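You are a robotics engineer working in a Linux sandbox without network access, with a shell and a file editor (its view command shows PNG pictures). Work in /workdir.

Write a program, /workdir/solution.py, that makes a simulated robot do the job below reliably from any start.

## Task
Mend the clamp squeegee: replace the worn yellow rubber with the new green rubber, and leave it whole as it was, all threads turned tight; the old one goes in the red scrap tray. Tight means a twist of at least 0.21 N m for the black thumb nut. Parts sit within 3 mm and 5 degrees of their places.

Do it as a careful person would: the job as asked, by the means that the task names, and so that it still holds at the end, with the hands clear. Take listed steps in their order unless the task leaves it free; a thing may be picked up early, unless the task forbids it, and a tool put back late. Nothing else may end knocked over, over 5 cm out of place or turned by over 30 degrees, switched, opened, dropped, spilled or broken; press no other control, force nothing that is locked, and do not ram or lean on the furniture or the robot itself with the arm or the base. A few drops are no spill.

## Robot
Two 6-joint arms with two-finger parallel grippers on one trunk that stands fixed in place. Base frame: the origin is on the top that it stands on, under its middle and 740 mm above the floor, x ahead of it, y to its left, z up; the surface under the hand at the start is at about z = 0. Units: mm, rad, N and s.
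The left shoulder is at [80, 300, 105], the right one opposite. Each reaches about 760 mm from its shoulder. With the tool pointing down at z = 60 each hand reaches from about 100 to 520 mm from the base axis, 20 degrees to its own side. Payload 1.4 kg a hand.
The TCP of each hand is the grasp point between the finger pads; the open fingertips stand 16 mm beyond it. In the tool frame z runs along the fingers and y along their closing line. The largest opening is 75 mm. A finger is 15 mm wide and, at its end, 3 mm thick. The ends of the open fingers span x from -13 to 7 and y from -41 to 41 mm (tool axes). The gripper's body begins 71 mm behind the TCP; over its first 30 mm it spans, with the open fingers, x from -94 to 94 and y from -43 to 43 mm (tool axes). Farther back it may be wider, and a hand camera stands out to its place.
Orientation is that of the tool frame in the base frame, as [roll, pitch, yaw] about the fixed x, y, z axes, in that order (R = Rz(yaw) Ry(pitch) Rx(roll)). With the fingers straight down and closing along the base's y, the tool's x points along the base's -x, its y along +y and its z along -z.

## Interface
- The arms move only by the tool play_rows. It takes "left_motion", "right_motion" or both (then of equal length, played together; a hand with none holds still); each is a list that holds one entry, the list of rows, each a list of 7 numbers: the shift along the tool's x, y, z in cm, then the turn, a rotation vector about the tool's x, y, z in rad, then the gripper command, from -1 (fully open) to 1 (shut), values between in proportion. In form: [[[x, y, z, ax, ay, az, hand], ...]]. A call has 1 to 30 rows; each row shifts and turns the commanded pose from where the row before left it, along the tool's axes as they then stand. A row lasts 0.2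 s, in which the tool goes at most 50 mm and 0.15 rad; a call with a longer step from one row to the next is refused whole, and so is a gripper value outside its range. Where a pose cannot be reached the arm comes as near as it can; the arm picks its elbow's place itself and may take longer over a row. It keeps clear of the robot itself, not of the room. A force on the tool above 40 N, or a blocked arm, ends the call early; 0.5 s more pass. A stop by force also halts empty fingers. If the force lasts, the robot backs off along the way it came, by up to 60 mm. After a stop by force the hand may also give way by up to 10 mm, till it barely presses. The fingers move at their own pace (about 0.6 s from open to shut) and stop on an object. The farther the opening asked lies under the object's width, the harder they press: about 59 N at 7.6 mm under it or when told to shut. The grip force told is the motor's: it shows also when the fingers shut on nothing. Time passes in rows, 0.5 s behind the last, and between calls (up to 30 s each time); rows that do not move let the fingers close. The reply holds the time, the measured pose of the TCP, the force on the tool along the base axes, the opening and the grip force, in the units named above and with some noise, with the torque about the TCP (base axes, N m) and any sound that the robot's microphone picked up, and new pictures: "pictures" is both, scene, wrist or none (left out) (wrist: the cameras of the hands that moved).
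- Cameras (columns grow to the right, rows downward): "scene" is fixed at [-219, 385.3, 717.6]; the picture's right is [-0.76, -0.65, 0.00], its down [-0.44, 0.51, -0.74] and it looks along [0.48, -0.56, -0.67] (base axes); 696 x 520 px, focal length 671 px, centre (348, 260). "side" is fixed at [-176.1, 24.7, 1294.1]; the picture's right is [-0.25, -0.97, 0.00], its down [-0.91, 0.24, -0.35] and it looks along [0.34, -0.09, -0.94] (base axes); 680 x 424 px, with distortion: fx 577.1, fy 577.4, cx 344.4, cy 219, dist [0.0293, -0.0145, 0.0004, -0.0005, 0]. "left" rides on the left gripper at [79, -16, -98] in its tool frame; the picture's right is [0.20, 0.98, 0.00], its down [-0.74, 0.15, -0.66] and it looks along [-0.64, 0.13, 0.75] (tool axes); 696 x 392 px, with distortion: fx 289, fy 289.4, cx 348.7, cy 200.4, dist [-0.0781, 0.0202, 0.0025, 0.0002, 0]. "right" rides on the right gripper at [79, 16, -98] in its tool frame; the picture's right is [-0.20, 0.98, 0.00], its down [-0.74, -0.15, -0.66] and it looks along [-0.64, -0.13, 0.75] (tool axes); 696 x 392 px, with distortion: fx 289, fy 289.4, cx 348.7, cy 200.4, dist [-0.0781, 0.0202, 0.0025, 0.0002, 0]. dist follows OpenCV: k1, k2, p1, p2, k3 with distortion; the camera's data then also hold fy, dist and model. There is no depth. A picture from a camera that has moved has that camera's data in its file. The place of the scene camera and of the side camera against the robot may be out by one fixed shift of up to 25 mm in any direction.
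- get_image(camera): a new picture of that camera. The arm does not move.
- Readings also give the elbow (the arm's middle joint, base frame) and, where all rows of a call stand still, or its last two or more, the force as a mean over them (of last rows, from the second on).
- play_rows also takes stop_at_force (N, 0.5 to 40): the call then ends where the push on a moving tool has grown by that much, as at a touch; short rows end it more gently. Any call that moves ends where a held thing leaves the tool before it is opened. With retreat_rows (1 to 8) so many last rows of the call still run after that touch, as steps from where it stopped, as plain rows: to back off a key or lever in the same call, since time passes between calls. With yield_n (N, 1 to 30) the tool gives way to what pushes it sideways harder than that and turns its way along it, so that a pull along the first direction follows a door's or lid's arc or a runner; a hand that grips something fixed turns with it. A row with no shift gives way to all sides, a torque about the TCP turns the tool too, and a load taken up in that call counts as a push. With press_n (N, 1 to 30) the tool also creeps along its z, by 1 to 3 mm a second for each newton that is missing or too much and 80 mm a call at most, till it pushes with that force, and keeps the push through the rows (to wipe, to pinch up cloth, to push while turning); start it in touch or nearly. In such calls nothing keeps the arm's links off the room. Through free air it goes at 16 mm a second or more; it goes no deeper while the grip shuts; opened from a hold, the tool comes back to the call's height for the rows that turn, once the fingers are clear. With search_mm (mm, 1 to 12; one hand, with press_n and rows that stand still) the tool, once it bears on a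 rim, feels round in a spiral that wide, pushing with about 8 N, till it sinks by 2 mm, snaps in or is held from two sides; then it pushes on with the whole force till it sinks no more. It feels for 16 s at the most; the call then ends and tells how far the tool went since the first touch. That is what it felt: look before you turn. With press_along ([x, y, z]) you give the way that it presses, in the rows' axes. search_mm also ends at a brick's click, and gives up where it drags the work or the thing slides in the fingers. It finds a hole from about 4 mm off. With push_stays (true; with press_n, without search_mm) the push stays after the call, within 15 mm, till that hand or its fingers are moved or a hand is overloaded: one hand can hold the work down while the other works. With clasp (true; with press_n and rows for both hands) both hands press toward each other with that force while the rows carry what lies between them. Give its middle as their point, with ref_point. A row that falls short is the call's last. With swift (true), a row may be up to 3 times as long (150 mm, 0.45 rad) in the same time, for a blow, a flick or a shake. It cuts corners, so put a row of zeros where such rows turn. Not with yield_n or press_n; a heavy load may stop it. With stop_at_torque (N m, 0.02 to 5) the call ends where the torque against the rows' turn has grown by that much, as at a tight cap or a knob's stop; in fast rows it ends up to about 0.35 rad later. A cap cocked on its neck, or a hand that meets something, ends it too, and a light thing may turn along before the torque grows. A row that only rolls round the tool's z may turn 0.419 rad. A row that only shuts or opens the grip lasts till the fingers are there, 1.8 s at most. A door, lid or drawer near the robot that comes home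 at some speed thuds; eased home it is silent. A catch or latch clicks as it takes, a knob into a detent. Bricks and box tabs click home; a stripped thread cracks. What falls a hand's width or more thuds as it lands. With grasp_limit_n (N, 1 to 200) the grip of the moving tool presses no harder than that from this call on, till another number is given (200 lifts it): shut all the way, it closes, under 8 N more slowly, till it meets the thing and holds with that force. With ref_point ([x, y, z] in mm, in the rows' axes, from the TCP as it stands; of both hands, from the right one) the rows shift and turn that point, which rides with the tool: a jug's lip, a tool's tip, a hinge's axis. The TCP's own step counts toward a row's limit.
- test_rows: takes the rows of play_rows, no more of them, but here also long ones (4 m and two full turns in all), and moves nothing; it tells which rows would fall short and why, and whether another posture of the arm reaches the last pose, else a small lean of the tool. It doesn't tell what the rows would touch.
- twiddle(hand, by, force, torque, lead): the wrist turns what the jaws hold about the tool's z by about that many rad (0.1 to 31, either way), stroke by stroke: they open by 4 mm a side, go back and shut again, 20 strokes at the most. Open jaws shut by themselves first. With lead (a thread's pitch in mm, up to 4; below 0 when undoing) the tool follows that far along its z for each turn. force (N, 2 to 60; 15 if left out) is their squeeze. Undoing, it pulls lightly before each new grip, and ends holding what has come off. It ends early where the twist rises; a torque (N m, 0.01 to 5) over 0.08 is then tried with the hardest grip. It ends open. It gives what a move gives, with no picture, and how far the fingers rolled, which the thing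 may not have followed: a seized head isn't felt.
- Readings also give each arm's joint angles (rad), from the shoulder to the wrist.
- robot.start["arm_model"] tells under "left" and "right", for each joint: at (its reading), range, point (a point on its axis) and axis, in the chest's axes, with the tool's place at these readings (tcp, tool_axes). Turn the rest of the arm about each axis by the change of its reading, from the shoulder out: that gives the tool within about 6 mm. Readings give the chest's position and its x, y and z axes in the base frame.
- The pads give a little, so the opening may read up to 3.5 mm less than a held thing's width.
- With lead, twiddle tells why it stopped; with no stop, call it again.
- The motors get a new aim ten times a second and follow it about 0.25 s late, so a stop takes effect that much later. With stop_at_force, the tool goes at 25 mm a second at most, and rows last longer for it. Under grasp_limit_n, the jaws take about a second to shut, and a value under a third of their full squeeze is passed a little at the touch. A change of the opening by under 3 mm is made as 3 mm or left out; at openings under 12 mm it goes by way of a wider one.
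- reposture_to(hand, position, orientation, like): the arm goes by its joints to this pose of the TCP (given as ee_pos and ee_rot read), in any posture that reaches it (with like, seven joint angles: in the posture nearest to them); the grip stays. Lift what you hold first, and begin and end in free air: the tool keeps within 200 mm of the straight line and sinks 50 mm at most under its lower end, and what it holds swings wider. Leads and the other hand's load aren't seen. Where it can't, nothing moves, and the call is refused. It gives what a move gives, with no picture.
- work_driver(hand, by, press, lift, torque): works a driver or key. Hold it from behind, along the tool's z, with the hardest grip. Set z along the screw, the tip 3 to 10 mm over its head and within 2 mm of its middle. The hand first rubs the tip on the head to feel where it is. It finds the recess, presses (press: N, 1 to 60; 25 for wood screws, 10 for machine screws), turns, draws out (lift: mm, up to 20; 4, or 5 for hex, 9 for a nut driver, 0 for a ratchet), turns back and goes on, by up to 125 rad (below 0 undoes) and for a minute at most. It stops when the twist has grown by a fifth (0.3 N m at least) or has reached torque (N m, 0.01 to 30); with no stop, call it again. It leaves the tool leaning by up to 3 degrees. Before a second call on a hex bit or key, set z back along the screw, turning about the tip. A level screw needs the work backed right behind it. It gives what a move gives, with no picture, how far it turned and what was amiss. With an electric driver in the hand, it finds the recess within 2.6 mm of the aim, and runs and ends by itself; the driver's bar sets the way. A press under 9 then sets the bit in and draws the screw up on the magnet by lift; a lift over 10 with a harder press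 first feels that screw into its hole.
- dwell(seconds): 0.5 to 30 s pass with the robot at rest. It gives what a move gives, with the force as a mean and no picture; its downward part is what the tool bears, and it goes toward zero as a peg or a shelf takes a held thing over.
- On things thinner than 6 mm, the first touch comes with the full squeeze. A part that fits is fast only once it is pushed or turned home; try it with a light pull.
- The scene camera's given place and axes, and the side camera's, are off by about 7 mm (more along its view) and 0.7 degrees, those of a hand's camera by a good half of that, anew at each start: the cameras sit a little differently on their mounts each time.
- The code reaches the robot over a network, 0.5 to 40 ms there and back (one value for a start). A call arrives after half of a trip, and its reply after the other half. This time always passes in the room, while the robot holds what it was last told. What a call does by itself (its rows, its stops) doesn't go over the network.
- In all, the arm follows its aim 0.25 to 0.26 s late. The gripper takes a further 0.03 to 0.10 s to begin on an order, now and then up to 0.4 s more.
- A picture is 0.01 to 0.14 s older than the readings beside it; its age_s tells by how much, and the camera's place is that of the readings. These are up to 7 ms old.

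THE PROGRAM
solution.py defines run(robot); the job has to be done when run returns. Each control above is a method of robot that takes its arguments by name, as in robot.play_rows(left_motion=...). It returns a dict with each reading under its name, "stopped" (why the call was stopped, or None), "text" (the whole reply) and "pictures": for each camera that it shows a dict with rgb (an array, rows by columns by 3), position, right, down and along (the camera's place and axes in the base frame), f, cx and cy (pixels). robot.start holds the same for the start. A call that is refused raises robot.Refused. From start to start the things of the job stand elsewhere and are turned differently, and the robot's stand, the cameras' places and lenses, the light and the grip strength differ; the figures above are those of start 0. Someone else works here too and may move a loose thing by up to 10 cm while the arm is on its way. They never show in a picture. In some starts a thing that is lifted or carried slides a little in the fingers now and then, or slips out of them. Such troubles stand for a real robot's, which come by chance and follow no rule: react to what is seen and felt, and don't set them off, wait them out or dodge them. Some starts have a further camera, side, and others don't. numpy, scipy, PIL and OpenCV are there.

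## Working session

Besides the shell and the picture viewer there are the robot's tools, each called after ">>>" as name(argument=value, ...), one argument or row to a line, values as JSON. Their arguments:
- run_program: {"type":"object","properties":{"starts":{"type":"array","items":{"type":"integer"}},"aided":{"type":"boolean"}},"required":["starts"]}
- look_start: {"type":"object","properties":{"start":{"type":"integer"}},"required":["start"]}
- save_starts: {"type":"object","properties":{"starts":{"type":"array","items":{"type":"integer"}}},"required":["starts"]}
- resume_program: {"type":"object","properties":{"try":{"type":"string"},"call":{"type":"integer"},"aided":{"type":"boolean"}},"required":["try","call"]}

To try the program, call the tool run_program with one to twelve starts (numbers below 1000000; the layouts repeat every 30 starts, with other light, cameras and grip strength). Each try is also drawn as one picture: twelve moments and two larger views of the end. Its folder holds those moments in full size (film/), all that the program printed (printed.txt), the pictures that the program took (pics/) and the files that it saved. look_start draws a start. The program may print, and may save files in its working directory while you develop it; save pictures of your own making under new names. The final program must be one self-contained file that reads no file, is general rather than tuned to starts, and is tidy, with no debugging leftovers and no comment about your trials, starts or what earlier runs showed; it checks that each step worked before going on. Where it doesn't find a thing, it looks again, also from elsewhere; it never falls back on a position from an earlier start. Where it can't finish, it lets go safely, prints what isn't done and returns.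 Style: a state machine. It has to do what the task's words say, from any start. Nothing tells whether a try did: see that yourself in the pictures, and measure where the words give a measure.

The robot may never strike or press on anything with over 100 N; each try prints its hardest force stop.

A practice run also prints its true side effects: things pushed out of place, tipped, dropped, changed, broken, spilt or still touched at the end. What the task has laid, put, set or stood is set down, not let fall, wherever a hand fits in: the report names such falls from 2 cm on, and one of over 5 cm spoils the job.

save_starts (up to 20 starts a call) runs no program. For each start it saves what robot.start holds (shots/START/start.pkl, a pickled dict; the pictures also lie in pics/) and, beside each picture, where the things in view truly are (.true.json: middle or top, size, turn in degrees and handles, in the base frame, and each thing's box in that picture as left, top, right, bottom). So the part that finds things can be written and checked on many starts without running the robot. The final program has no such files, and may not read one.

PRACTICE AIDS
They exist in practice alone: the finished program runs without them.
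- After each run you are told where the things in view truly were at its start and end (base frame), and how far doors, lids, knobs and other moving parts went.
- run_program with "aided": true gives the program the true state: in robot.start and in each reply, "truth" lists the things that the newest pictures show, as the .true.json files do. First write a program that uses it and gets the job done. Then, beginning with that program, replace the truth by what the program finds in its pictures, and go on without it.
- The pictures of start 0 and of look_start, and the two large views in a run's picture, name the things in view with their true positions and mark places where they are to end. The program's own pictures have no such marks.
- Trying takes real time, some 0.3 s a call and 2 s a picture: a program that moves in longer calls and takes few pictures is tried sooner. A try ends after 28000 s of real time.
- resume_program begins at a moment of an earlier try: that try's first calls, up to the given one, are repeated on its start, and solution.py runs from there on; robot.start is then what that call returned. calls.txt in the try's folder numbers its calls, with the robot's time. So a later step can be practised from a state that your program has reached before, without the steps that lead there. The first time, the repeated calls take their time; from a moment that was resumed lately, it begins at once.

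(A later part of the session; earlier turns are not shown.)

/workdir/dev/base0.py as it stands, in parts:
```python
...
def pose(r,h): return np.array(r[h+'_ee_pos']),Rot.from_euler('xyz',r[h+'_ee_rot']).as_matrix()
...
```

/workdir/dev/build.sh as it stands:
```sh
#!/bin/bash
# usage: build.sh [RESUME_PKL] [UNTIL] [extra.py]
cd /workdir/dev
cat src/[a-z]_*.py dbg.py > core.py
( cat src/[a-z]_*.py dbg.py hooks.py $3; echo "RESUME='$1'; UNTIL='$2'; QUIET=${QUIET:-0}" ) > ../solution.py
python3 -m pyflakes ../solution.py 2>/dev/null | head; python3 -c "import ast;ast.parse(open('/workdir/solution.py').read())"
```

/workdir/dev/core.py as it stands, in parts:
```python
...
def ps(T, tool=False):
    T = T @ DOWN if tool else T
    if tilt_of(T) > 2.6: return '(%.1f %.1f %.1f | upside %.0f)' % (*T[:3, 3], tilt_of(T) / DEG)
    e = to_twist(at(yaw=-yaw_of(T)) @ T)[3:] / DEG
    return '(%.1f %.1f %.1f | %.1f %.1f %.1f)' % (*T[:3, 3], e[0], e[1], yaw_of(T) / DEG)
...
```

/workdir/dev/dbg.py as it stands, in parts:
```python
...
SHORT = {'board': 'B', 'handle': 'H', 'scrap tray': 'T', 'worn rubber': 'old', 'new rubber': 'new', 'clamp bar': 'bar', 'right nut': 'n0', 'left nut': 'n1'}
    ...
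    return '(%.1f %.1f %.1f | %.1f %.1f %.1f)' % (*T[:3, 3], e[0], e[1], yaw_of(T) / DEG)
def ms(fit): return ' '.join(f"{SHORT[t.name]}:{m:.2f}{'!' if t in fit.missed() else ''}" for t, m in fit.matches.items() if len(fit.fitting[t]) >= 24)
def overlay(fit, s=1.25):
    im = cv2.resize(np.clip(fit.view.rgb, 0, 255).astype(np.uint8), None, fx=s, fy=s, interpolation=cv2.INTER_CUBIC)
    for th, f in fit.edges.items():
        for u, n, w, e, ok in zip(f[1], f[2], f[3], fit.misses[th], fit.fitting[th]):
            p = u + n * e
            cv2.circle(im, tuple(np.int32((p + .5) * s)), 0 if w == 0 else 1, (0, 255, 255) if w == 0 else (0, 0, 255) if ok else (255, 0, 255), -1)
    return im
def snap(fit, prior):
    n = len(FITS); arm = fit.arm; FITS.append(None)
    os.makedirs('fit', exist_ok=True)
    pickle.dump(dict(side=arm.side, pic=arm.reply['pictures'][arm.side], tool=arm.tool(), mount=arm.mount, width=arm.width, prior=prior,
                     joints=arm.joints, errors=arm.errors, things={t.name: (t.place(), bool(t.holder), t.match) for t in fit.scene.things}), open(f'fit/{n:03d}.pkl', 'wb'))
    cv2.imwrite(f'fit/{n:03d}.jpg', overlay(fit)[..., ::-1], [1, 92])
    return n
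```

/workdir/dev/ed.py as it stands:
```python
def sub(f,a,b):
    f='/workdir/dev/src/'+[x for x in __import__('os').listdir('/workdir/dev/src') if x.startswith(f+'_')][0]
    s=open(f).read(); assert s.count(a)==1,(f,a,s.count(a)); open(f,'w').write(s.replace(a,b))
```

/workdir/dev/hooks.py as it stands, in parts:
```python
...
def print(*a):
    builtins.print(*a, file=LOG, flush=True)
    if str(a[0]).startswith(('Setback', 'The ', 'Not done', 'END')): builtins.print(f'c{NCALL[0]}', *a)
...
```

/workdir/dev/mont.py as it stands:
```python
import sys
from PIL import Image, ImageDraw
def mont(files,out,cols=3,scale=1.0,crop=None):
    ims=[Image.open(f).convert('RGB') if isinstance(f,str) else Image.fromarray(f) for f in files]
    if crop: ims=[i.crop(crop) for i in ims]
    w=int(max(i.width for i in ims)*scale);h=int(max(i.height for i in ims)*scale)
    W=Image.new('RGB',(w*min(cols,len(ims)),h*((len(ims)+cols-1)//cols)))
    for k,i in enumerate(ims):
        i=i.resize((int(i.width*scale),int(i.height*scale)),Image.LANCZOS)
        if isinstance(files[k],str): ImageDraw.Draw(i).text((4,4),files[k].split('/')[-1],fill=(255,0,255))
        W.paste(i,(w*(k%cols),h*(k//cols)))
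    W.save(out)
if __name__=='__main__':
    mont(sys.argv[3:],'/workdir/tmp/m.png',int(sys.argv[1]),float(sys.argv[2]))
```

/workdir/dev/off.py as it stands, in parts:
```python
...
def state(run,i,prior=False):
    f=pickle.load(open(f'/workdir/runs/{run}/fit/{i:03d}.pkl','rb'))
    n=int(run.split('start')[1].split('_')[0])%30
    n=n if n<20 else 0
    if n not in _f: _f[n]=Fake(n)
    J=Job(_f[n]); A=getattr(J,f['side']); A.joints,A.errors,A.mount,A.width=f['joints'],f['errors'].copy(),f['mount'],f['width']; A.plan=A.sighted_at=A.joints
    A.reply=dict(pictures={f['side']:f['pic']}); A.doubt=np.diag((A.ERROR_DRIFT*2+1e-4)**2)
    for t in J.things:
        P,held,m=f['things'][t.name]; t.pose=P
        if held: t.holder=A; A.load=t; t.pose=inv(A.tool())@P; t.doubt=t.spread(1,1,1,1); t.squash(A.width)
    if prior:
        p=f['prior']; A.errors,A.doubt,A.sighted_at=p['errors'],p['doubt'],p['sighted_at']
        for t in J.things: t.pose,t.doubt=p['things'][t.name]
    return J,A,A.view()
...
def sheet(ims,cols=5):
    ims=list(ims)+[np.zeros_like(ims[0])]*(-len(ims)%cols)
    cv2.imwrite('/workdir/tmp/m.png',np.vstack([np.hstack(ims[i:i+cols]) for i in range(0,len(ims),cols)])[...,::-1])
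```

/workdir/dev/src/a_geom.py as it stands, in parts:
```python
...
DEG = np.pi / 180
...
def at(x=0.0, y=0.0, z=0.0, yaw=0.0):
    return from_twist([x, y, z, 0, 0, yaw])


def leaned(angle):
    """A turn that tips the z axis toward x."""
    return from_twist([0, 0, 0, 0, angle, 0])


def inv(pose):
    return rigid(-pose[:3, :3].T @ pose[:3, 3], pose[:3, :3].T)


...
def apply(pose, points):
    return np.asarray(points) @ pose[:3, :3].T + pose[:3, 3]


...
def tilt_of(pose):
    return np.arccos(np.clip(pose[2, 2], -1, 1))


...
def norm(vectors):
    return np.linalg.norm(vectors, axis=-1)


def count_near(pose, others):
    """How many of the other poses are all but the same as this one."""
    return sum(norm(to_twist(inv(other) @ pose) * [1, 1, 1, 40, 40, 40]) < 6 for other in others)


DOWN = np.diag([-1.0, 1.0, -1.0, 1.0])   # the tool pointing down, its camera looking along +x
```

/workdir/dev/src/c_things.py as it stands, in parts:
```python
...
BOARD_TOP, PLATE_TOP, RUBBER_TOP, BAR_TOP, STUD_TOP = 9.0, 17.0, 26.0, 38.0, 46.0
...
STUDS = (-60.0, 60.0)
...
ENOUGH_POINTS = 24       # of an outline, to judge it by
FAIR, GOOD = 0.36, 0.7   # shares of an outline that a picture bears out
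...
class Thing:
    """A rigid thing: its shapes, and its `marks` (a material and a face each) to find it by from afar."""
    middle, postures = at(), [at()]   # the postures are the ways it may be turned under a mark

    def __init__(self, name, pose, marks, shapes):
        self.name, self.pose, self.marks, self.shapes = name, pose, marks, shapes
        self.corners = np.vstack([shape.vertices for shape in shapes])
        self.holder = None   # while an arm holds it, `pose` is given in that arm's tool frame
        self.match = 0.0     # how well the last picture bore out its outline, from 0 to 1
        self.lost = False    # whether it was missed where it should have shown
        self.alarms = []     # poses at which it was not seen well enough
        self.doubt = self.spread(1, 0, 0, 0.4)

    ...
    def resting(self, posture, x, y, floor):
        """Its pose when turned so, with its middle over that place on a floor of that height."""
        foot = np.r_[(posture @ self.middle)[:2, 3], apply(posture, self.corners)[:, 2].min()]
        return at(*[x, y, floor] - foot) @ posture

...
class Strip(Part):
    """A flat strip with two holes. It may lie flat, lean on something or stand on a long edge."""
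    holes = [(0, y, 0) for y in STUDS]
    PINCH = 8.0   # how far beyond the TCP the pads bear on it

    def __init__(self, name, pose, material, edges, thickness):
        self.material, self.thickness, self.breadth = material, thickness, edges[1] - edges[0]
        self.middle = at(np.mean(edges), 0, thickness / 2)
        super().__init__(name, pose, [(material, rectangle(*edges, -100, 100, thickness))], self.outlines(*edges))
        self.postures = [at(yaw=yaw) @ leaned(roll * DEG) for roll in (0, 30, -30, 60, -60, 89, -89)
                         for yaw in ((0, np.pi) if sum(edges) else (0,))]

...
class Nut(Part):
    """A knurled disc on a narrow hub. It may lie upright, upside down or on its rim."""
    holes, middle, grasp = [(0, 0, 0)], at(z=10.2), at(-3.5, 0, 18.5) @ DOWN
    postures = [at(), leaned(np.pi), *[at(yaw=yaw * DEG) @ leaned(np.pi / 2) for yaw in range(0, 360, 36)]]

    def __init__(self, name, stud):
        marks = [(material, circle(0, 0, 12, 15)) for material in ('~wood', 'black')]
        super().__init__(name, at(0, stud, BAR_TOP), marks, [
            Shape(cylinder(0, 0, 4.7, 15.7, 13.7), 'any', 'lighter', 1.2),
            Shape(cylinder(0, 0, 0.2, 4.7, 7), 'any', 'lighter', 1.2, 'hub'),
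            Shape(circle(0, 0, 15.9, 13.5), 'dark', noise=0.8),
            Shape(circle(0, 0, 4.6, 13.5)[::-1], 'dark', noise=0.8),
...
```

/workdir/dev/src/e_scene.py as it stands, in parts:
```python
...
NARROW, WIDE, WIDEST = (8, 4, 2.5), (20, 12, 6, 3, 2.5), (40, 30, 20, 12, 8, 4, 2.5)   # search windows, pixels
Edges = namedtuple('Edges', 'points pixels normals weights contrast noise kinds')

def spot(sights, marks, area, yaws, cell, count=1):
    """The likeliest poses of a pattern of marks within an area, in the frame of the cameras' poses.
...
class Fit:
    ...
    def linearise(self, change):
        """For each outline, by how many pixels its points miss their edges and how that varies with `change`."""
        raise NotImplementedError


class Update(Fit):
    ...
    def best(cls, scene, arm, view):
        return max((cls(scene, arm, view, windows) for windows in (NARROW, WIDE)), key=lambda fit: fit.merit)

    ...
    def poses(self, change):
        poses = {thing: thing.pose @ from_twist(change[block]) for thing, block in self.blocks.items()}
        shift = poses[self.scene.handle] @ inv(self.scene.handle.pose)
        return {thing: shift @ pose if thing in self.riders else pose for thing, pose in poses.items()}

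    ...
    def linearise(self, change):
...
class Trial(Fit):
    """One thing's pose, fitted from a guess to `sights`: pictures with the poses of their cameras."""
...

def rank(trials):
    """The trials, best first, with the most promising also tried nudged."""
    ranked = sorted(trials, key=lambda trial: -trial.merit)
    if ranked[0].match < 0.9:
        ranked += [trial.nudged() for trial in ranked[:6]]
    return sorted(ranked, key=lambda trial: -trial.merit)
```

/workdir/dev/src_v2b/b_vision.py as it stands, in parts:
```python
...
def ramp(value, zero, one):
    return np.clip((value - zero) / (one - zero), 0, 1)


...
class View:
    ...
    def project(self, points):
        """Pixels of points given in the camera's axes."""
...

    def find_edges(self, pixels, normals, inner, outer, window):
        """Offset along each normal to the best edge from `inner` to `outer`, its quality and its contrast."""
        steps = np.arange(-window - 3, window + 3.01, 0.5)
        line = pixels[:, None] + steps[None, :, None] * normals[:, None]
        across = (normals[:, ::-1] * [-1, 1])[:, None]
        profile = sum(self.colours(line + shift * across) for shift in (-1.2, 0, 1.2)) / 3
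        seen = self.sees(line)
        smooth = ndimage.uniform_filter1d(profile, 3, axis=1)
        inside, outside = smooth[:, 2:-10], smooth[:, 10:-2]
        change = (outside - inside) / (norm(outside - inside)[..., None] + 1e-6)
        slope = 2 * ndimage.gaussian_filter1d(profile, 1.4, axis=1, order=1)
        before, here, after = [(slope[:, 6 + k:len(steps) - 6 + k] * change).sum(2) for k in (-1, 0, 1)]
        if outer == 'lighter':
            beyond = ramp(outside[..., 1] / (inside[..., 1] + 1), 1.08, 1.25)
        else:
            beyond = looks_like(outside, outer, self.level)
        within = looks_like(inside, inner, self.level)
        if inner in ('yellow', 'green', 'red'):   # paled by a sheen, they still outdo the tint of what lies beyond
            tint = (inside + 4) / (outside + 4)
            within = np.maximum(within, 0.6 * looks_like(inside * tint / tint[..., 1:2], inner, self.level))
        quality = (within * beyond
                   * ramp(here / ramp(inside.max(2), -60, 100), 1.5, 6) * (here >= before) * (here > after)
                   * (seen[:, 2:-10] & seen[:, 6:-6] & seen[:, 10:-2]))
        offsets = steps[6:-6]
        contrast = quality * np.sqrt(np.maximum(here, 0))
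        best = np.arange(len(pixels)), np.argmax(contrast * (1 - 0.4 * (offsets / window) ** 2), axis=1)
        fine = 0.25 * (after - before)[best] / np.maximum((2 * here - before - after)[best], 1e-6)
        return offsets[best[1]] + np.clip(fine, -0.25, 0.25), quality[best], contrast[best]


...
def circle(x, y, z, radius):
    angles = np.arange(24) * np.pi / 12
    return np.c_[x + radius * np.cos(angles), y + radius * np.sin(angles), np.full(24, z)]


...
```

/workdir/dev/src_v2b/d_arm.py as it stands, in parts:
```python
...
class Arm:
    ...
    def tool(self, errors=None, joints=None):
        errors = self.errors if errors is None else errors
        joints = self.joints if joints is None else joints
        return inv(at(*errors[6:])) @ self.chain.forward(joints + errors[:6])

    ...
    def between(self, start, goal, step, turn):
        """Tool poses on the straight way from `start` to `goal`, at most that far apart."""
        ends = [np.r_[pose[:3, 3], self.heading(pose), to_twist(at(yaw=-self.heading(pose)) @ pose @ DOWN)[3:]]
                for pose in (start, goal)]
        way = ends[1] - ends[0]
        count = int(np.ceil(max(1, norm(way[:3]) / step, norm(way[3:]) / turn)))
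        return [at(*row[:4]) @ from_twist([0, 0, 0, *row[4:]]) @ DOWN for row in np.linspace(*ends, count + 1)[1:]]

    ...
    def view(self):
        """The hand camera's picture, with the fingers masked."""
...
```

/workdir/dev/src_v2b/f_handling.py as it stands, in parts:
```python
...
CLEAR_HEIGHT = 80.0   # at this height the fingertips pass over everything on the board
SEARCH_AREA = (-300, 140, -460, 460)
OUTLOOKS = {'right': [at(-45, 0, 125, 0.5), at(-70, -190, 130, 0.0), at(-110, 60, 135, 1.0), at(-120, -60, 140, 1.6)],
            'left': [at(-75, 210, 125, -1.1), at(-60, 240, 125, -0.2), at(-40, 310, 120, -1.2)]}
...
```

```bash
cd /workdir/dev && nproc && cat > /tmp/e3.py <<'EOF'
from ed import sub
sub('e', '''def rank(trials):''', '''def best_first(trials):''')
open('src/e_scene.py', 'a').write('''
def distinct(poses, count):
    return [pose for k, pose in enumerate(poses) if not count_near(pose, poses[:k])][:count]


class Search:
    """The hunt for a thing, in every posture and all over the board, through one picture after the other."""

    def __init__(self, scene, thing):
        self.scene, self.thing = scene, thing
        self.sights, self.leads = [], [thing.pose]

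    def guesses(self):
        """Poses in which it would rest under the patches that look like it in the latest picture."""
        thing, is_nut = self.thing, isinstance(self.thing, Nut)
        yaws = [0] if is_nut else np.arctan2(-thing.pose[0, 1], thing.pose[1, 1]) + np.arange(-90, 90, 3) * DEG
        tried = [(nut.place() @ nut.middle, 20) for nut in self.scene.nuts if is_nut and nut is not thing and not nut.lost]
        for height, mark in product((BOARD_TOP, BAR_TOP), thing.marks):
            sights = [(view, at(z=-height) @ camera) for view, camera in self.sights[-1:]]
            for place in spot(sights, [mark], SEARCH_AREA, yaws, 3.0, count=4):
                if all(norm((place - other)[:2, 3]) > radius for other, radius in tried):
                    tried.append((place, 5))
                    floor = self.scene.floor(thing, apply(place, np.array(mark[1]) * 0.4), 1)
                    floor = min(floor, STUD_TOP - 3) if isinstance(thing, Part) else BOARD_TOP
                    for posture in thing.postures:
                        yield thing.resting(place @ posture, *(place @ thing.middle)[:2, 3], floor)

    def fit(self, sights, guesses):
        return best_first(Trial(self.scene, sights, self.thing, guess, self.thing.leeway) for guess in guesses)

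    def add(self, view, camera):
        """Take in one more picture; returns the trial that fits the latest pictures best."""
        view.hide_beyond(camera, SEARCH_AREA)
        self.sights = [*self.sights[-2:], (view, camera)]
        trials = self.fit(self.sights[-1:], [*self.leads, *self.guesses()])
        if len(self.sights) > 1:
            trials = self.fit(self.sights, self.leads + distinct([trial.place for trial in trials[:30]], 10))
        self.leads = distinct([trial.place for trial in trials[:30]], 10)
        return trials[0]

''')
sub('e', '''Edges = namedtuple(''', '''SEARCH_AREA = (-230, 150, -440, 440)
Edges = namedtuple(''')
sub('f', '''SEARCH_AREA = (-300, 140, -460, 460)
''', '')
sub('b', '''    def find_edges(self, pixels''', '''    def hide_beyond(self, camera, area):
        """Hide whatever does not show against that area of the table."""
        xs, ys = np.arange(*area[:2], 3.0), np.arange(*area[2:], 3.0)
        points = apply(inv(camera), np.dstack([*np.meshgrid(xs, ys), np.zeros((len(ys), len(xs)))]))
        columns, rows = self.project(points[points[..., 2] > 20]).T
        shown = np.histogram2d(rows, columns, [np.arange(size + 1) for size in self.size[::-1]])[0]
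        self.hidden[~ndimage.maximum_filter(shown > 0, 9)] = 255

    def find_edges(self, pixels''')
sub('c', '''    middle, postures = at(), [at()]   # the postures are the ways it may be turned under a mark
''', '''    middle, postures = at(), [at()]   # the postures are the ways it may be turned under a mark
    leeway = (6, 1, 0.3, 3)           # by how much it may differ from a posture: along the board, up, in tilt and yaw
''')
sub('c', '''    holes = [(0, y, 0) for y in STUDS]
''', '''    holes, leeway = [(0, y, 0) for y in STUDS], (6, 8, 7, 3)
''')
sub('c', '''    holes, middle, grasp = [(0, 0, 0)], at(z=10.2), at(-3.5, 0, 18.5) @ DOWN
''', '''    holes, leeway = [(0, 0, 0)], (6, 2, 1, 15)
    middle, grasp = at(z=10.2), at(-3.5, 0, 18.5) @ DOWN
''')
s = open('dbg.py').read()
a, b = s.index('def ms('), s.index('def snap(')
s = s[:a] + '''def ms(fit):
    if isinstance(fit, Trial): return f"{SHORT[fit.thing.name]}:{fit.match:.2f} {np.round(fit.matches, 2)} m{fit.merit:.2f}"
    return ' '.join(f"{SHORT[t.name]}:{m:.2f}{'!' if t in fit.missed and m <= FAIR else ''}" for (t, m), f in zip(fit.matches.items(), fit.fitting) if len(f) >= 24)
def overlay(fit, s=1.25, k=-1):
    trial = isinstance(fit, Trial); view = fit.sights[k][0] if trial else fit.view
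    im = cv2.resize(np.clip(view.rgb * np.where(view.hidden > 0, 0.8, 1)[..., None], 0, 255).astype(np.uint8), None, fx=s, fy=s, interpolation=cv2.INTER_CUBIC)
    parts = list(zip(fit.edges, fit.linearise(fit.change), fit.fitting))
    for f, (miss, _), fitting in [parts[k]] if trial else parts:
        for u, n, w, e, ok in zip(f[1], f[2], f[3], miss, fitting):
            p = u + n * e
            cv2.circle(im, tuple(np.int32((p + .5) * s)), 0 if w == 0 else 1, (0, 255, 255) if w == 0 else (0, 0, 255) if ok else (255, 0, 255), -1)
    return im
''' + s[b:]
open('dbg.py', 'w').write(s)
EOF
PYTHONPATH=. python3 /tmp/e3.py; sed -i 's/t.squash(/t.conform(/' off.py
cat > mk_ep.py <<'EOF'
# episodes of searches: views and truth
import re,glob,pickle,numpy as np
NAME={'old':'worn','new':'new ','bar':'clam','n0':'blac','n1':'blac','T':'red '}
EP=[]
for r in sorted(glob.glob('/workdir/runs/0*')):
    run=r.split('/')[-1]
    if int(run[:3])<18: continue
    try: L=open(r+'/log.txt').read().split('\n')
    except: continue
    cur=None; w=0; T=''
    for i,l in enumerate(L+['=====']):
        m=re.match(r'\d+ c\d+ . (\S+) .* w (\S+) ',l)
        if m: w=float(m[2]) if 'travel' in m[1] else 0
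        if (m and w<70) or l.startswith('====='):
            if cur and cur['thing']: EP.append(cur)
            cur=None
        m=re.match(r'  #(\d+) \(',l)
        if m and w>70:
            cur=cur or dict(run=run,ids=[],thing=None,T=[]); cur['ids'].append(int(m[1])); cur['T'].append(L[i+1])
        m=re.match(r'  #(\d+) try (\w+):',l)
        if m and cur and not cur['thing']: cur['thing']=m[2]
out=[]
for e in EP:
    rec=pickle.load(open(f"/workdir/runs/{e['run']}/fit/{e['ids'][0]:03d}.pkl",'rb')); tr=[]
    for T in e['T']:
        c=[[float(x) for x in re.findall(r'-?[\d.]+',x)] for x in re.findall(NAME[e['thing']]+r'\(([^)]*)\)',T)]
        if e['thing'] in('n0','n1'):
            o=rec['things']['left nut' if e['thing']=='n0' else 'right nut'][0][:2,3]; c=[x for x in c if np.hypot(*(x[:2]-o))>8]
        tr.append(c[0] if c else None)
    e['T']=tr
    if any(tr): out.append(e)
pickle.dump(out,open('/workdir/tmp/ep.pkl','wb'))
for k,e in enumerate(out): print(k,e['run'],e['thing'],len(e['ids']),e['ids'][0],[x for x in e['T'] if x][0],end=' | ' if k%2==0 else '\n')
EOF
python3 mk_ep.py
```

```text
2
0 018_start7 T 6 111 [-21.0, -271.0, 20.0, 90.0, 0.0] | 1 018_start8 n1 1 49 [-102.0, 98.0, 17.0, 218.0, 180.0]
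2 019_start8 n1 1 0 [-102.0, 98.0, 17.0, 218.0, 180.0] | 3 020_start14 new 2 61 [-88.0, 31.0, 26.0, -3.0, 32.0]
4 020_start16 old 2 45 [-11.0, -0.0, 22.0, 0.0, 0.0] | 5 020_start17 old 9 54 [-17.0, -12.0, 36.0, -3.0, 56.0]
6 020_start17 old 9 65 [-17.0, -12.0, 36.0, -3.0, 56.0] | 7 020_start17 n0 10 106 [-114.0, -66.0, 17.0, 34.0, 0.0]
8 020_start41 bar 1 92 [-21.0, -151.0, 15.0, -82.0, 0.0] | 9 021_start17 old 3 0 [-17.0, -12.0, 36.0, -3.0, 56.0]
10 022_start17 old 3 0 [-17.0, -12.0, 36.0, -3.0, 56.0] | 11 022_start17 old 5 22 [-28.0, 157.0, 14.0, 271.0, 0.0]
12 022_start17 old 3 57 [-13.0, -79.0, 46.0, -27.0, 12.0] | 13 023_start19 bar 2 31 [-38.0, -38.0, 32.0, -30.0, 179.0]
14 023_start19 old 3 51 [-14.0, -166.0, 39.0, -57.0, 4.0] | 15 023_start19 new 2 69 [-35.0, 299.0, 21.0, 77.0, 9.0]
16 023_start19 new 2 90 [-30.0, -15.0, 19.0, 1.0, 12.0] | 17 023_start19 bar 2 111 [-19.0, -158.0, 15.0, -85.0, 180.0]
18 023_start19 n1 2 145 [-69.0, 14.0, 17.0, 23.0, 0.0] | 19 023_start32 n1 2 20 [-55.0, 23.0, 17.0, 41.0, 0.0]
20 023_start32 bar 2 37 [-25.0, -14.0, 31.0, -1.0, 7.0] | 21 023_start32 new 2 66 [-56.0, 259.0, 14.0, 55.0, 0.0]
22 023_start32 new 2 83 [-49.0, 2.0, 25.0, -1.0, 23.0] | 23 023_start32 n0 1 99 [-73.0, -46.0, 17.0, 28.0, 0.0]
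24 023_start32 bar 2 106 [-20.0, -164.0, 15.0, 269.0, 0.0] | 25 023_start32 n0 2 127 [-70.0, -50.0, 17.0, -19.0, 180.0]
26 023_start32 n0 2 139 [-71.0, -48.0, 23.0, 265.0, 90.0] | 27 023_start34 n1 4 24 [26.0, -38.0, 29.0, 267.0, 44.0]
28 023_start34 n1 2 37 [26.0, -38.0, 29.0, 267.0, 44.0] | 29 023_start34 n1 16 41 [26.0, -38.0, 29.0, 267.0, 44.0]
30 023_start34 bar 2 74 [-21.0, -11.0, 31.0, 2.0, 7.0] | 31 023_start34 old 3 94 [-23.0, -65.0, 36.0, -33.0, 46.0]
32 023_start34 new 2 117 [-32.0, 300.0, 21.0, 77.0, 9.0] | 33 023_start34 new 2 134 [-70.0, 14.0, 24.0, 1.0, 6.0]
34 023_start34 bar 2 174 [-26.0, -122.0, 32.0, -61.0, 10.0] | 35 023_start34 n0 2 195 [33.0, -38.0, 25.0, 256.0, 0.0]
36 023_start34 n1 4 218 [-25.0, -44.0, 37.0, 48.0, 41.0] | 37 023_start34 n1 3 233 [-49.0, 39.0, 20.0, 158.0, 37.0]
38 023_start34 T 6 278 [-21.0, -270.0, 20.0, 90.0, 0.0] | 39 023_start35 n0 3 11 [-26.0, -54.0, 36.0, 146.0, 32.0]
40 023_start35 n1 2 31 [29.0, 24.0, 25.0, -64.0, 180.0] | 41 023_start35 bar 2 52 [-12.0, -135.0, 19.0, -79.0, 7.0]
42 023_start35 new 2 81 [-72.0, 238.0, 14.0, 44.0, 0.0] | 43 023_start35 bar 2 108 [-21.0, -10.0, 31.0, 0.0, 11.0]
44 023_start35 n0 2 132 [-60.0, -46.0, 17.0, 226.0, 0.0] | 45 023_start35 n1 2 166 [-74.0, 45.0, 17.0, 255.0, 0.0]
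46 023_start35 T 6 200 [-21.0, -270.0, 20.0, 90.0, 0.0] | 47 023_start36 n1 2 25 [-72.0, 83.0, 17.0, 266.0, 0.0]
48 023_start36 bar 2 34 [-10.0, -34.0, 32.0, -26.0, 0.0] | 49 023_start36 old 3 53 [-15.0, -126.0, 38.0, -42.0, 14.0]
50 023_start36 new 2 73 [-44.0, 302.0, 21.0, 72.0, 8.0] | 51 023_start36 new 3 81 [-81.0, 262.0, 14.0, 41.0, 0.0]
52 023_start36 bar 2 115 [-25.0, -122.0, 32.0, -61.0, 10.0] | 53 023_start37 n0 2 12 [-35.0, -54.0, 34.0, 69.0, 0.0]
54 023_start37 bar 2 41 [-16.0, -120.0, 33.0, -67.0, 10.0] | 55 023_start37 T 1 52 [-20.0, -271.0, 20.0, 90.0, 0.0]
56 023_start37 old 5 60 [-15.0, -78.0, 46.0, -24.0, 12.0] | 57 023_start37 bar 2 104 [-30.0, -112.0, 31.0, -54.0, 9.0]
58 023_start37 n1 2 137 [-79.0, 27.0, 17.0, 12.0, 0.0] | 59 023_start38 n1 2 26 [-34.0, 39.0, 34.0, 61.0, 0.0]
60 023_start38 bar 2 45 [-1.0, -8.0, 52.0, -5.0, 0.0] | 61 023_start38 old 3 65 [-16.0, -162.0, 39.0, -55.0, 4.0]
62 023_start38 new 2 90 [-108.0, 137.0, 14.0, 0.0, 0.0] | 63 023_start38 bar 2 112 [-42.0, -72.0, 27.0, -26.0, 12.0]
64 023_start38 n0 2 142 [-60.0, -47.0, 17.0, 16.0, 0.0] | 65 023_start39 n1 2 27 [-63.0, 14.0, 17.0, 28.0, 0.0]
66 023_start39 bar 2 36 [-12.0, -112.0, 33.0, -61.0, 11.0] | 67 023_start39 old 3 62 [-15.0, -87.0, 45.0, -28.0, 11.0]
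68 023_start39 new 2 90 [-47.0, -32.0, 25.0, -3.0, 21.0] | 69 023_start39 n0 1 108 [-73.0, -46.0, 17.0, 22.0, 0.0]
70 023_start39 bar 2 115 [-48.0, -59.0, 25.0, -16.0, 14.0] | 71 023_start39 n1 2 158 [-56.0, 43.0, 17.0, -48.0, 180.0]
72 023_start43 bar 2 38 [-2.0, -1.0, 32.0, 0.0, 0.0] | 73 023_start43 old 3 58 [-12.0, -99.0, 43.0, -35.0, 20.0]
74 023_start43 new 3 76 [-60.0, 250.0, 14.0, 52.0, 0.0] | 75 023_start43 bar 2 111 [-24.0, -12.0, 31.0, 1.0, 7.0]
76 023_start43 n1 2 143 [-31.0, 40.0, 34.0, 20.0, 0.0] | 77 023_start44 n0 18 15 [26.0, -52.0, 31.0, 189.0, 90.0]
78 023_start44 bar 2 66 [-2.0, -90.0, 36.0, -53.0, 12.0] | 79 023_start44 new 2 95 [-43.0, 268.0, 14.0, 65.0, 0.0]
80 023_start44 new 2 122 [-33.0, 31.0, 28.0, 1.0, 12.0] | 81 023_start44 bar 3 192 [-37.0, -72.0, 29.0, -27.0, 11.0]
82 023_start44 bar 1 210 [0.0, 1.0, 34.0, 0.0, 3.0] | 83 023_start44 bar 2 219 [0.0, 1.0, 33.0, 0.0, 5.0]
84 023_start45 n0 4 12 [-25.0, -59.0, 39.0, 80.0, 51.0] | 85 023_start45 old 4 67 [-16.0, -197.0, 33.0, -67.0, 8.0]
86 023_start45 new 2 86 [-93.0, 185.0, 14.0, 17.0, 0.0] | 87 023_start45 new 2 96 [-79.0, 98.0, 23.0, 11.0, 5.0]
88 023_start45 bar 2 117 [-23.0, -146.0, 15.0, -79.0, 0.0] | 89 023_start45 n1 3 160 [-49.0, 30.0, 20.0, -5.0, 36.0]
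90 023_start47 n0 2 11 [-50.0, -50.0, 17.0, 54.0, 0.0] | 91 023_start47 n1 3 29 [-48.0, 31.0, 20.0, 41.0, 39.0]
92 023_start47 bar 2 52 [-16.0, -141.0, 19.0, -77.0, 6.0] | 93 023_start47 n0 2 73 [-94.0, -129.0, 17.0, 45.0, 180.0]
94 023_start47 new 2 81 [-25.0, 310.0, 22.0, 81.0, 0.0] | 95 023_start47 bar 3 109 [-27.0, -102.0, 38.0, -49.0, 37.0]
96 023_start47 bar 6 125 [-27.0, -102.0, 37.0, -49.0, 36.0] | 97 023_start47 bar 4 137 [-27.0, -102.0, 37.0, -49.0, 36.0]
98 023_start47 bar 20 146 [-27.0, -102.0, 37.0, -49.0, 36.0] | 99 023_start47 bar 10 184 [-27.0, -102.0, 37.0, -49.0, 36.0]
```

```bash
cd /workdir/dev && cat > t_ep.py <<'EOF'
from off import *
import sys,time
from multiprocessing import Pool
cv2.setNumThreads(1)
EP=pickle.load(open('/workdir/tmp/ep.pkl','rb'))
def one(k,N=6,keep=False):
    e=EP[k]; S=None; out=[]; t0=time.time(); trials=[]
    for i,T in list(zip(e['ids'],e['T']))[:N]:
        J,A,v=state(e['run'],i)
        if S is None: t={SHORT[t.name]:t for t in J.things}[e['thing']]; S=Search(J,t)
        b=S.add(v,A.tool()@A.mount); T=T or [x for x in e['T'] if x][0]; trials.append(b)
        tilt=tilt_of(b.place)/DEG; dt=tilt-T[4]
        if isinstance(t,Strip): dt=min(tilt,180-tilt)-min(T[4],180-T[4])
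        out.append((b.match,norm(((b.place@t.middle)[:3,3]-T[:3])*[1,1,e['thing']!='T']),dt))
    return trials if keep else (k,out,(time.time()-t0)/len(out))
if __name__=='__main__':
    if sys.argv[1]=='show':
        ims=[]
        for a in sys.argv[2:]:
            k,n=map(int,a.split(':')); b=one(k,n,True)[-1]; print(k,ms(b),ps(b.place),EP[k]['T'][0])
            for j,(v,c) in enumerate(b.sights):
                if isinstance(b.thing,Nut):
                    s,r=4,36; im=cv2.copyMakeBorder(overlay(b,s,j),r*s,r*s,r*s,r*s,0); x,y=np.int32(np.clip(v.project(apply(inv(c)@b.place,(0,0,10))),0,v.size-1)*s); ims.append(im[y:y+2*r*s,x:x+2*r*s])
                else: ims.append(overlay(b,1,j))
        sheet(ims,5 if isinstance(b.thing,Nut) else 2); sys.exit()
    ks=[k for k,e in enumerate(EP) if e['thing'] in sys.argv[1:] or str(k) in sys.argv[1:]]
    R=Pool(2).map(one,ks,1); n=0
    for k,out,t in R:
        if any(m<0.7 or d>4 or abs(a)>8 for m,d,a in out): n+=1; print(k,EP[k]['thing'],' | '.join('%.2f %.0f %.0f°'%o for o in out))
    print(n,'of',len(R),'time %.1f'%np.mean([r[2] for r in R]))
EOF
./build.sh; export OMP_NUM_THREADS=1 OPENBLAS_NUM_THREADS=1; time python3 t_ep.py n0 n1
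```

```text
7 n0 0.50 346 90° | 0.51 362 90° | 1.00 2 0° | 1.00 2 0° | 0.50 3 0° | 0.46 87 90°
27 n1 0.71 34 46° | 0.58 25 46° | 0.58 24 46° | 0.51 25 46°
28 n1 0.67 23 46° | 0.74 11 46°
29 n1 0.75 24 46° | 0.59 13 46° | 0.68 11 46° | 0.62 10 46° | 0.67 25 46° | 0.55 70 46°
36 n1 0.71 3 -41° | 0.64 4 -41° | 0.71 4 -41° | 0.74 4 -40°
37 n1 0.73 4 -37° | 0.70 4 53° | 0.79 4 -37°
39 n0 0.81 3 -32° | 0.74 3 -32° | 0.78 3 -32°
40 n1 0.78 29 -90° | 0.87 3 -0°
77 n0 0.79 22 -0° | 0.73 5 -0° | 0.77 12 0° | 0.73 4 0° | 0.68 22 -0° | 0.67 22 -0°
84 n0 0.84 6 -51° | 0.77 6 -51° | 0.74 6 -51° | 0.73 6 -51°
89 n1 0.81 4 -36° | 0.74 4 -36° | 0.82 4 -36°
91 n1 0.83 5 -39° | 0.71 5 -39° | 0.79 5 -39°
93 n0 0.79 3 -180° | 0.87 2 -0°
13 of 33 time 9.1
real	7m38.932s
user	14m13.262s
sys	0m1.102s
```

```bash
cd /workdir/dev && cat > /tmp/e4.py <<'EOF'
from ed import sub
sub('c', '''    leeway = (6, 1, 0.3, 3)           # by how much it may differ from a posture: along the board, up, in tilt and yaw
''', '')
sub('c', '''    def spread(self, *deviations):
        return spread(self.place(), *deviations)
''', '''    def leeway(self, posture):
        """By how much it may differ from a guess in that posture: along the board, up, in tilt and in yaw."""
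        return 6, 1, 0.3, 3

    def spread(self, *deviations):
        return spread(self.place(), *deviations)
''')
sub('c', '''    holes, leeway = [(0, y, 0) for y in STUDS], (6, 8, 7, 3)
''', '''    holes = [(0, y, 0) for y in STUDS]
''')
sub('c', '''    def span(self, grasp):
        return (self.thickness''', '''    def leeway(self, posture):
        return 6, 8, 7, 3

    def span(self, grasp):
        return (self.thickness''')
sub('c', '''    holes, leeway = [(0, 0, 0)], (6, 2, 1, 15)
    middle, grasp = at(z=10.2), at(-3.5, 0, 18.5) @ DOWN
    postures = [at(), leaned(np.pi), *[at(yaw=yaw * DEG) @ leaned(np.pi / 2) for yaw in range(0, 360, 36)]]
''', '''    holes, middle, grasp = [(0, 0, 0)], at(z=10.2), at(-3.5, 0, 18.5) @ DOWN
    postures = [at(yaw=yaw * DEG) @ leaned(tilt * DEG) for tilt, step in ((0, 360), (180, 360), (90, 36), (40, 60), (140, 60))
                for yaw in range(0, 360, step)]
''')
sub('c', '''    def span(self, grasp):
        return 26.8
''', '''    def leeway(self, posture):
        slant = abs(np.sin(2 * tilt_of(posture)))
        return 6, 2 + 3 * slant, 1 + 10 * slant, 15

    def span(self, grasp):
        return 26.8
''')
sub('c', "It may lie upright, upside down or on its rim.", "It may lie upright, upside down, aslant or on its rim.")
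EOF
PYTHONPATH=. python3 /tmp/e4.py; ./build.sh; cat > t_true.py <<'EOF'
from t_ep import *
ims=[]
for a in sys.argv[1:]:
    k,n0,n1=map(int,a.split(':')); e=EP[k]; sights=[]
    for i in e['ids'][n0:n1]:
        J,A,v=state(e['run'],i); sights.append((v,A.tool()@A.mount))
    t={SHORT[t.name]:t for t in J.things}[e['thing']]; T=[x for x in e['T'] if x][0]
    b=max((Trial(J,sights,t,at(*T[:3],y*DEG)@leaned(T[4]*DEG)@inv(t.middle),(1,1,3,10),NARROW) for y in range(0,360,20)),key=lambda t:t.merit)
    print(k,ms(b),ps(b.place@t.middle),T)
    for j,(v,c) in enumerate(b.sights):
        s,r=4,36; im=cv2.copyMakeBorder(overlay(b,s,j),r*s,r*s,r*s,r*s,0); x,y=np.int32(np.clip(v.project(apply(inv(c)@b.place,(0,0,10))),0,v.size-1)*s); ims.append(cv2.convertScaleAbs(im[y:y+2*r*s,x:x+2*r*s],alpha=1.6))
sheet(ims,5)
EOF
python3 t_true.py 29:0:5 29:5:10 77:0:5 77:5:10
```

```text
29 n1:0.33 [0.2  0.47 0.16 0.5 ] m1.08 (24.7 -38.0 28.4 | -0.3 46.4 142.7) [26.0, -38.0, 29.0, 267.0, 44.0]
29 n1:0.33 [0.39 0.14 0.57 0.17 0.39] m1.27 (24.4 -38.9 28.6 | -1.0 44.6 128.5) [26.0, -38.0, 29.0, 267.0, 44.0]
77 n0:0.35 [0.   0.77 0.62 0.  ] m2.11 (26.8 -51.1 31.2 | 0.1 91.0 4.9) [26.0, -52.0, 31.0, 189.0, 90.0]
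77 n0:0.46 [0.59 0.33] m1.57 (26.2 -50.6 31.7 | 0.2 88.5 -165.3) [26.0, -52.0, 31.0, 189.0, 90.0]
```

View /workdir/tmp/m.png

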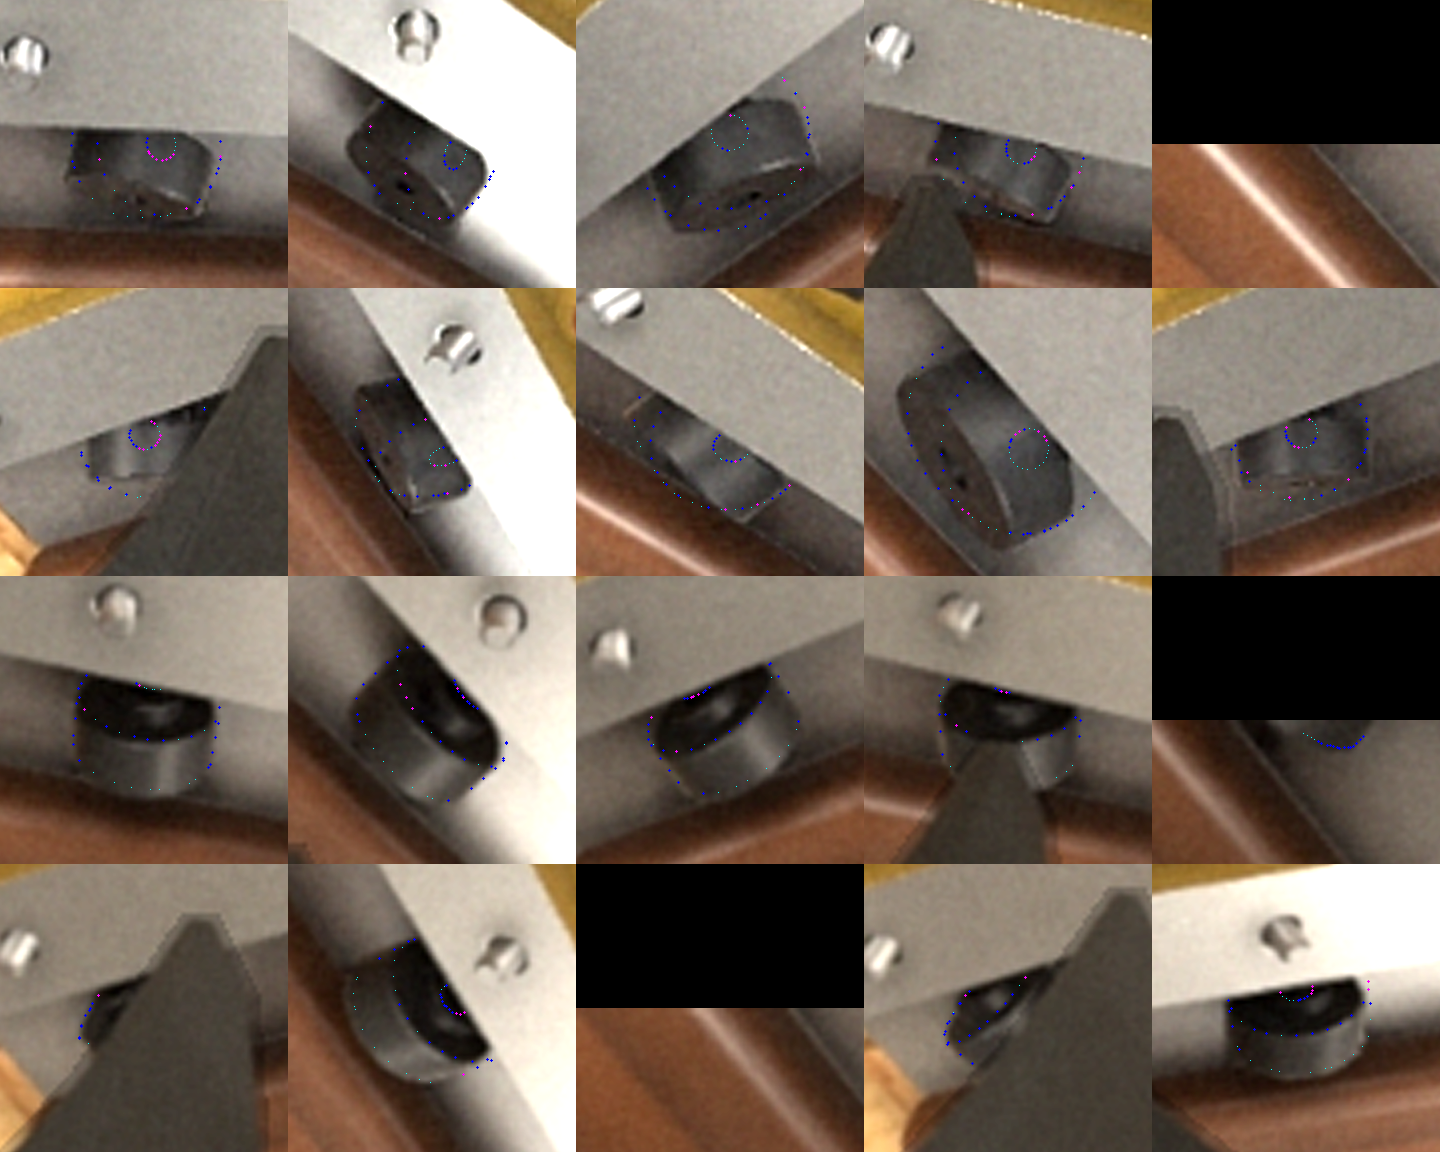

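```bash
cd /workdir/dev && sed -i 's/guess, self.thing.leeway) for/guess, self.thing.leeway(guess)) for/' src/e_scene.py && ./build.sh; export OMP_NUM_THREADS=1 OPENBLAS_NUM_THREADS=1; (time python3 t_ep.py n0 n1; time python3 t_ep.py old new bar T) > /workdir/tmp/ep1.txt 2>&1; cat /workdir/tmp/ep1.txt
```

```text
Still running in the background as job /tmp/bash_jobs.1000/9c5192f0f9d5 (pid 6613).
```

```bash
cat /workdir/tmp/ep1.txt; cd /workdir/dev; python3 - <<'EOF'
from off import *
J,A,v=state('023_start47',158)
for u in [(420,70),(440,115),(480,150),(520,180),(545,200),(400,60),(300,40),(470,60)]:
    c=v.rgb[u[1]-1:u[1]+2,u[0]-1:u[0]+2].mean((0,1)); print(u,c,np.log((c[[0,2]]+4)/(c[1]+4)))
J,A,v=state('023_start47',109)
for u in [(275,20),(300,70),(330,120),(360,170),(385,210),(500,30)]:
    c=v.rgb[u[1]-1:u[1]+2,u[0]-1:u[0]+2].mean((0,1)); print(u,c,np.log((c[[0,2]]+4)/(c[1]+4)))
EOF
```

```text
7 n0 0.35 360 32° | 0.61 353 46° | 0.64 352 44° | 1.00 2 0° | 0.50 3 0° | 0.40 350 140°
27 n1 0.70 34 46° | 0.59 352 -6° | 0.56 24 46° | 0.49 24 46°
28 n1 0.67 23 46° | 0.74 11 46°
29 n1 0.70 24 46° | 0.63 13 46° | 0.67 11 46° | 0.61 11 46° | 0.62 329 -4° | 0.60 336 1°
35 n0 1.00 61 51° | 1.00 62 54°
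39 n0 0.95 4 5° | 0.99 3 1° | 1.00 2 -1°
40 n1 0.79 29 -90° | 0.87 3 -166°
59 n1 0.94 6 44° | 0.98 3 0°
76 n1 0.95 3 0° | 1.00 4 16°
77 n0 0.76 22 -0° | 0.74 6 61° | 0.66 4 43° | 0.56 5 43° | 0.46 23 -0° | 0.72 23 -0°
93 n0 0.79 3 -180° | 0.92 2 -5°
11 of 33 time 14.1

real	10m59.404s
user	20m25.012s
sys	0m1.020s
11 old 0.90 2 5° | 0.92 2 0° | 0.79 2 0° | 0.67 1 0° | 0.72 10 11°
46 T 0.85 3 0° | 0.84 3 0° | 0.88 4 0° | 0.88 4 0° | 0.92 1 0° | 0.96 1 0°
51 new 1.00 5 2° | 0.71 3 10° | 0.81 3 2°
81 bar 0.94 8 -5° | 0.87 1 -1° | 0.91 1 -1°
95 bar 0.37 13 46° | 0.32 105 -34° | 0.33 104 -33°
96 bar 0.46 95 -23° | 0.39 110 -30° | 0.21 111 -30° | 0.52 119 -34° | 0.44 118 -32° | 0.27 113 -30°
97 bar 0.41 95 -24° | 0.38 109 -30° | 0.40 110 -30° | 0.35 2 43°
98 bar 0.41 97 -26° | 0.32 108 -32° | 0.55 120 -35° | 0.59 120 -33° | 0.61 120 -34° | 0.57 120 -36°
99 bar 0.31 96 -23° | 0.32 110 -27° | 0.33 125 35° | 0.59 120 -35° | 0.65 120 -35° | 0.49 120 -34°
9 of 67 time 4.8

real	8m24.103s
user	15m53.955s
sys	0m1.801s
(420, 70) [126.44 112.    85.22] [ 0.12 -0.26]
(440, 115) [121.33 108.    89.11] [ 0.11 -0.18]
(480, 150) [119.67 113.67  98.78] [ 0.05 -0.14]
(520, 180) [122.22 118.44 103.67] [ 0.03 -0.13]
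(545, 200) [165.78 162.78 146.56] [ 0.02 -0.1 ]
(400, 60) [131.   118.89  96.78] [ 0.09 -0.2 ]
(300, 40) [106.22  84.11  54.67] [ 0.22 -0.41]
(470, 60) [167.11 143.    98.44] [ 0.15 -0.36]
(275, 20) [126.22 100.44  81.33] [ 0.22 -0.2 ]
(300, 70) [124.22  99.33  77.22] [ 0.22 -0.24]
(330, 120) [121.78 104.33  79.33] [ 0.15 -0.26]
(360, 170) [115.78 110.22  93.56] [ 0.05 -0.16]
(385, 210) [115.22 112.44  97.89] [ 0.02 -0.13]
(500, 30) [216.44 186.67 133.11] [ 0.15 -0.33]
```

```bash
cd /workdir/dev && cat > /tmp/e5.py <<'EOF'
from ed import sub
sub('b', '''def looks_like(rgb''', '''def chroma(rgb):
    return norm(np.log((rgb + 4) / (rgb[..., 1:2] + 4)))


def looks_like(rgb''')
sub('b', '''        quality = (within * beyond
''', '''        elif (inner, outer) == ('metal', 'any'):   # tinted by what it mirrors, it is still greyer than that
            within = np.maximum(within, 0.6 * ramp(chroma(inside), 0.42, 0.3) * ramp(chroma(outside) - chroma(inside), 0, 0.06))
        quality = (within * beyond
''')
sub('c', '''        super().__init__('clamp bar', at(z=RUBBER_TOP), 'metal', (-14, 14), 12)
''', '''        super().__init__('clamp bar', at(z=RUBBER_TOP), 'metal', (-14, 14), 12)
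        self.marks.append(('greyish', self.marks[0][1]))
''')
sub('b', '''    if material == 'dark': ''', '''    if material == 'greyish':
        return ramp(b, -.34, -.24) * ramp(r, -.14, -.04) * ramp(r, .32, .22)
    if material == 'dark': ''')
sub('e', '''        self.merit = (1 + self.match) * np.mean([edges.contrast @ fitting / (len(fitting) + ENOUGH_POINTS)
                                                 for edges, fitting in zip(self.edges, self.fitting)])
''', '''        clearness = [edges.contrast @ fitting / (len(fitting) + ENOUGH_POINTS)
                     for edges, fitting in zip(self.edges, self.fitting)]
        self.merit = np.mean(clearness) * (1 + self.match) * (0.87 if slant_of(self.place) > 0.2 else 1)
''')
sub('a', '''def tipped(pose):''', '''def slant_of(pose):
    """0 where its z axis is upright or level, 1 half way between."""
    return abs(np.sin(2 * tilt_of(pose)))


def tipped(pose):''')
sub('c', '''        slant = abs(np.sin(2 * tilt_of(posture)))
        return 6, 2 + 3 * slant, 1 + 10 * slant, 15''', '''        return 6, 2 + 3 * slant_of(posture), 1 + 10 * slant_of(posture), 15''')
EOF
PYTHONPATH=. python3 /tmp/e5.py; ./build.sh; export OMP_NUM_THREADS=1 OPENBLAS_NUM_THREADS=1; python3 t_ep.py 95 96 97 98 99 76 40; python3 t_ep.py show 95:3 98:3
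```

```text
40 n1 0.79 29 -90° | 0.86 2 -180°
95 bar 0.70 12 46° | 0.32 105 -33° | 0.52 2 52°
96 bar 0.43 33 50° | 0.39 4 51° | 0.58 1 46° | 0.36 3 46° | 0.24 16 -5° | 0.17 7 47°
97 bar 0.54 24 52° | 0.54 24 52° | 0.57 2 43° | 0.37 2 45°
98 bar 0.37 8 50° | 0.31 108 -32° | 0.54 1 48° | 0.42 33 46° | 0.20 4 46° | 0.24 33 47°
99 bar 0.37 103 -25° | 0.80 2 -2° | 0.23 139 -31° | 0.58 1 51° | 0.50 1 51° | 0.58 3 37°
6 of 7 time 10.1
95 bar:0.52 [0.63 0.61 0.31] m3.24 (-23.2 -105.2 36.9 | 14.2 -89.7 -57.6) [-27.0, -102.0, 38.0, -49.0, 37.0]
98 bar:0.54 [0.58 0.59 0.43] m3.81 (-22.0 -106.0 38.0 | 14.6 -95.2 -58.6) [-27.0, -102.0, 37.0, -49.0, 36.0]
```

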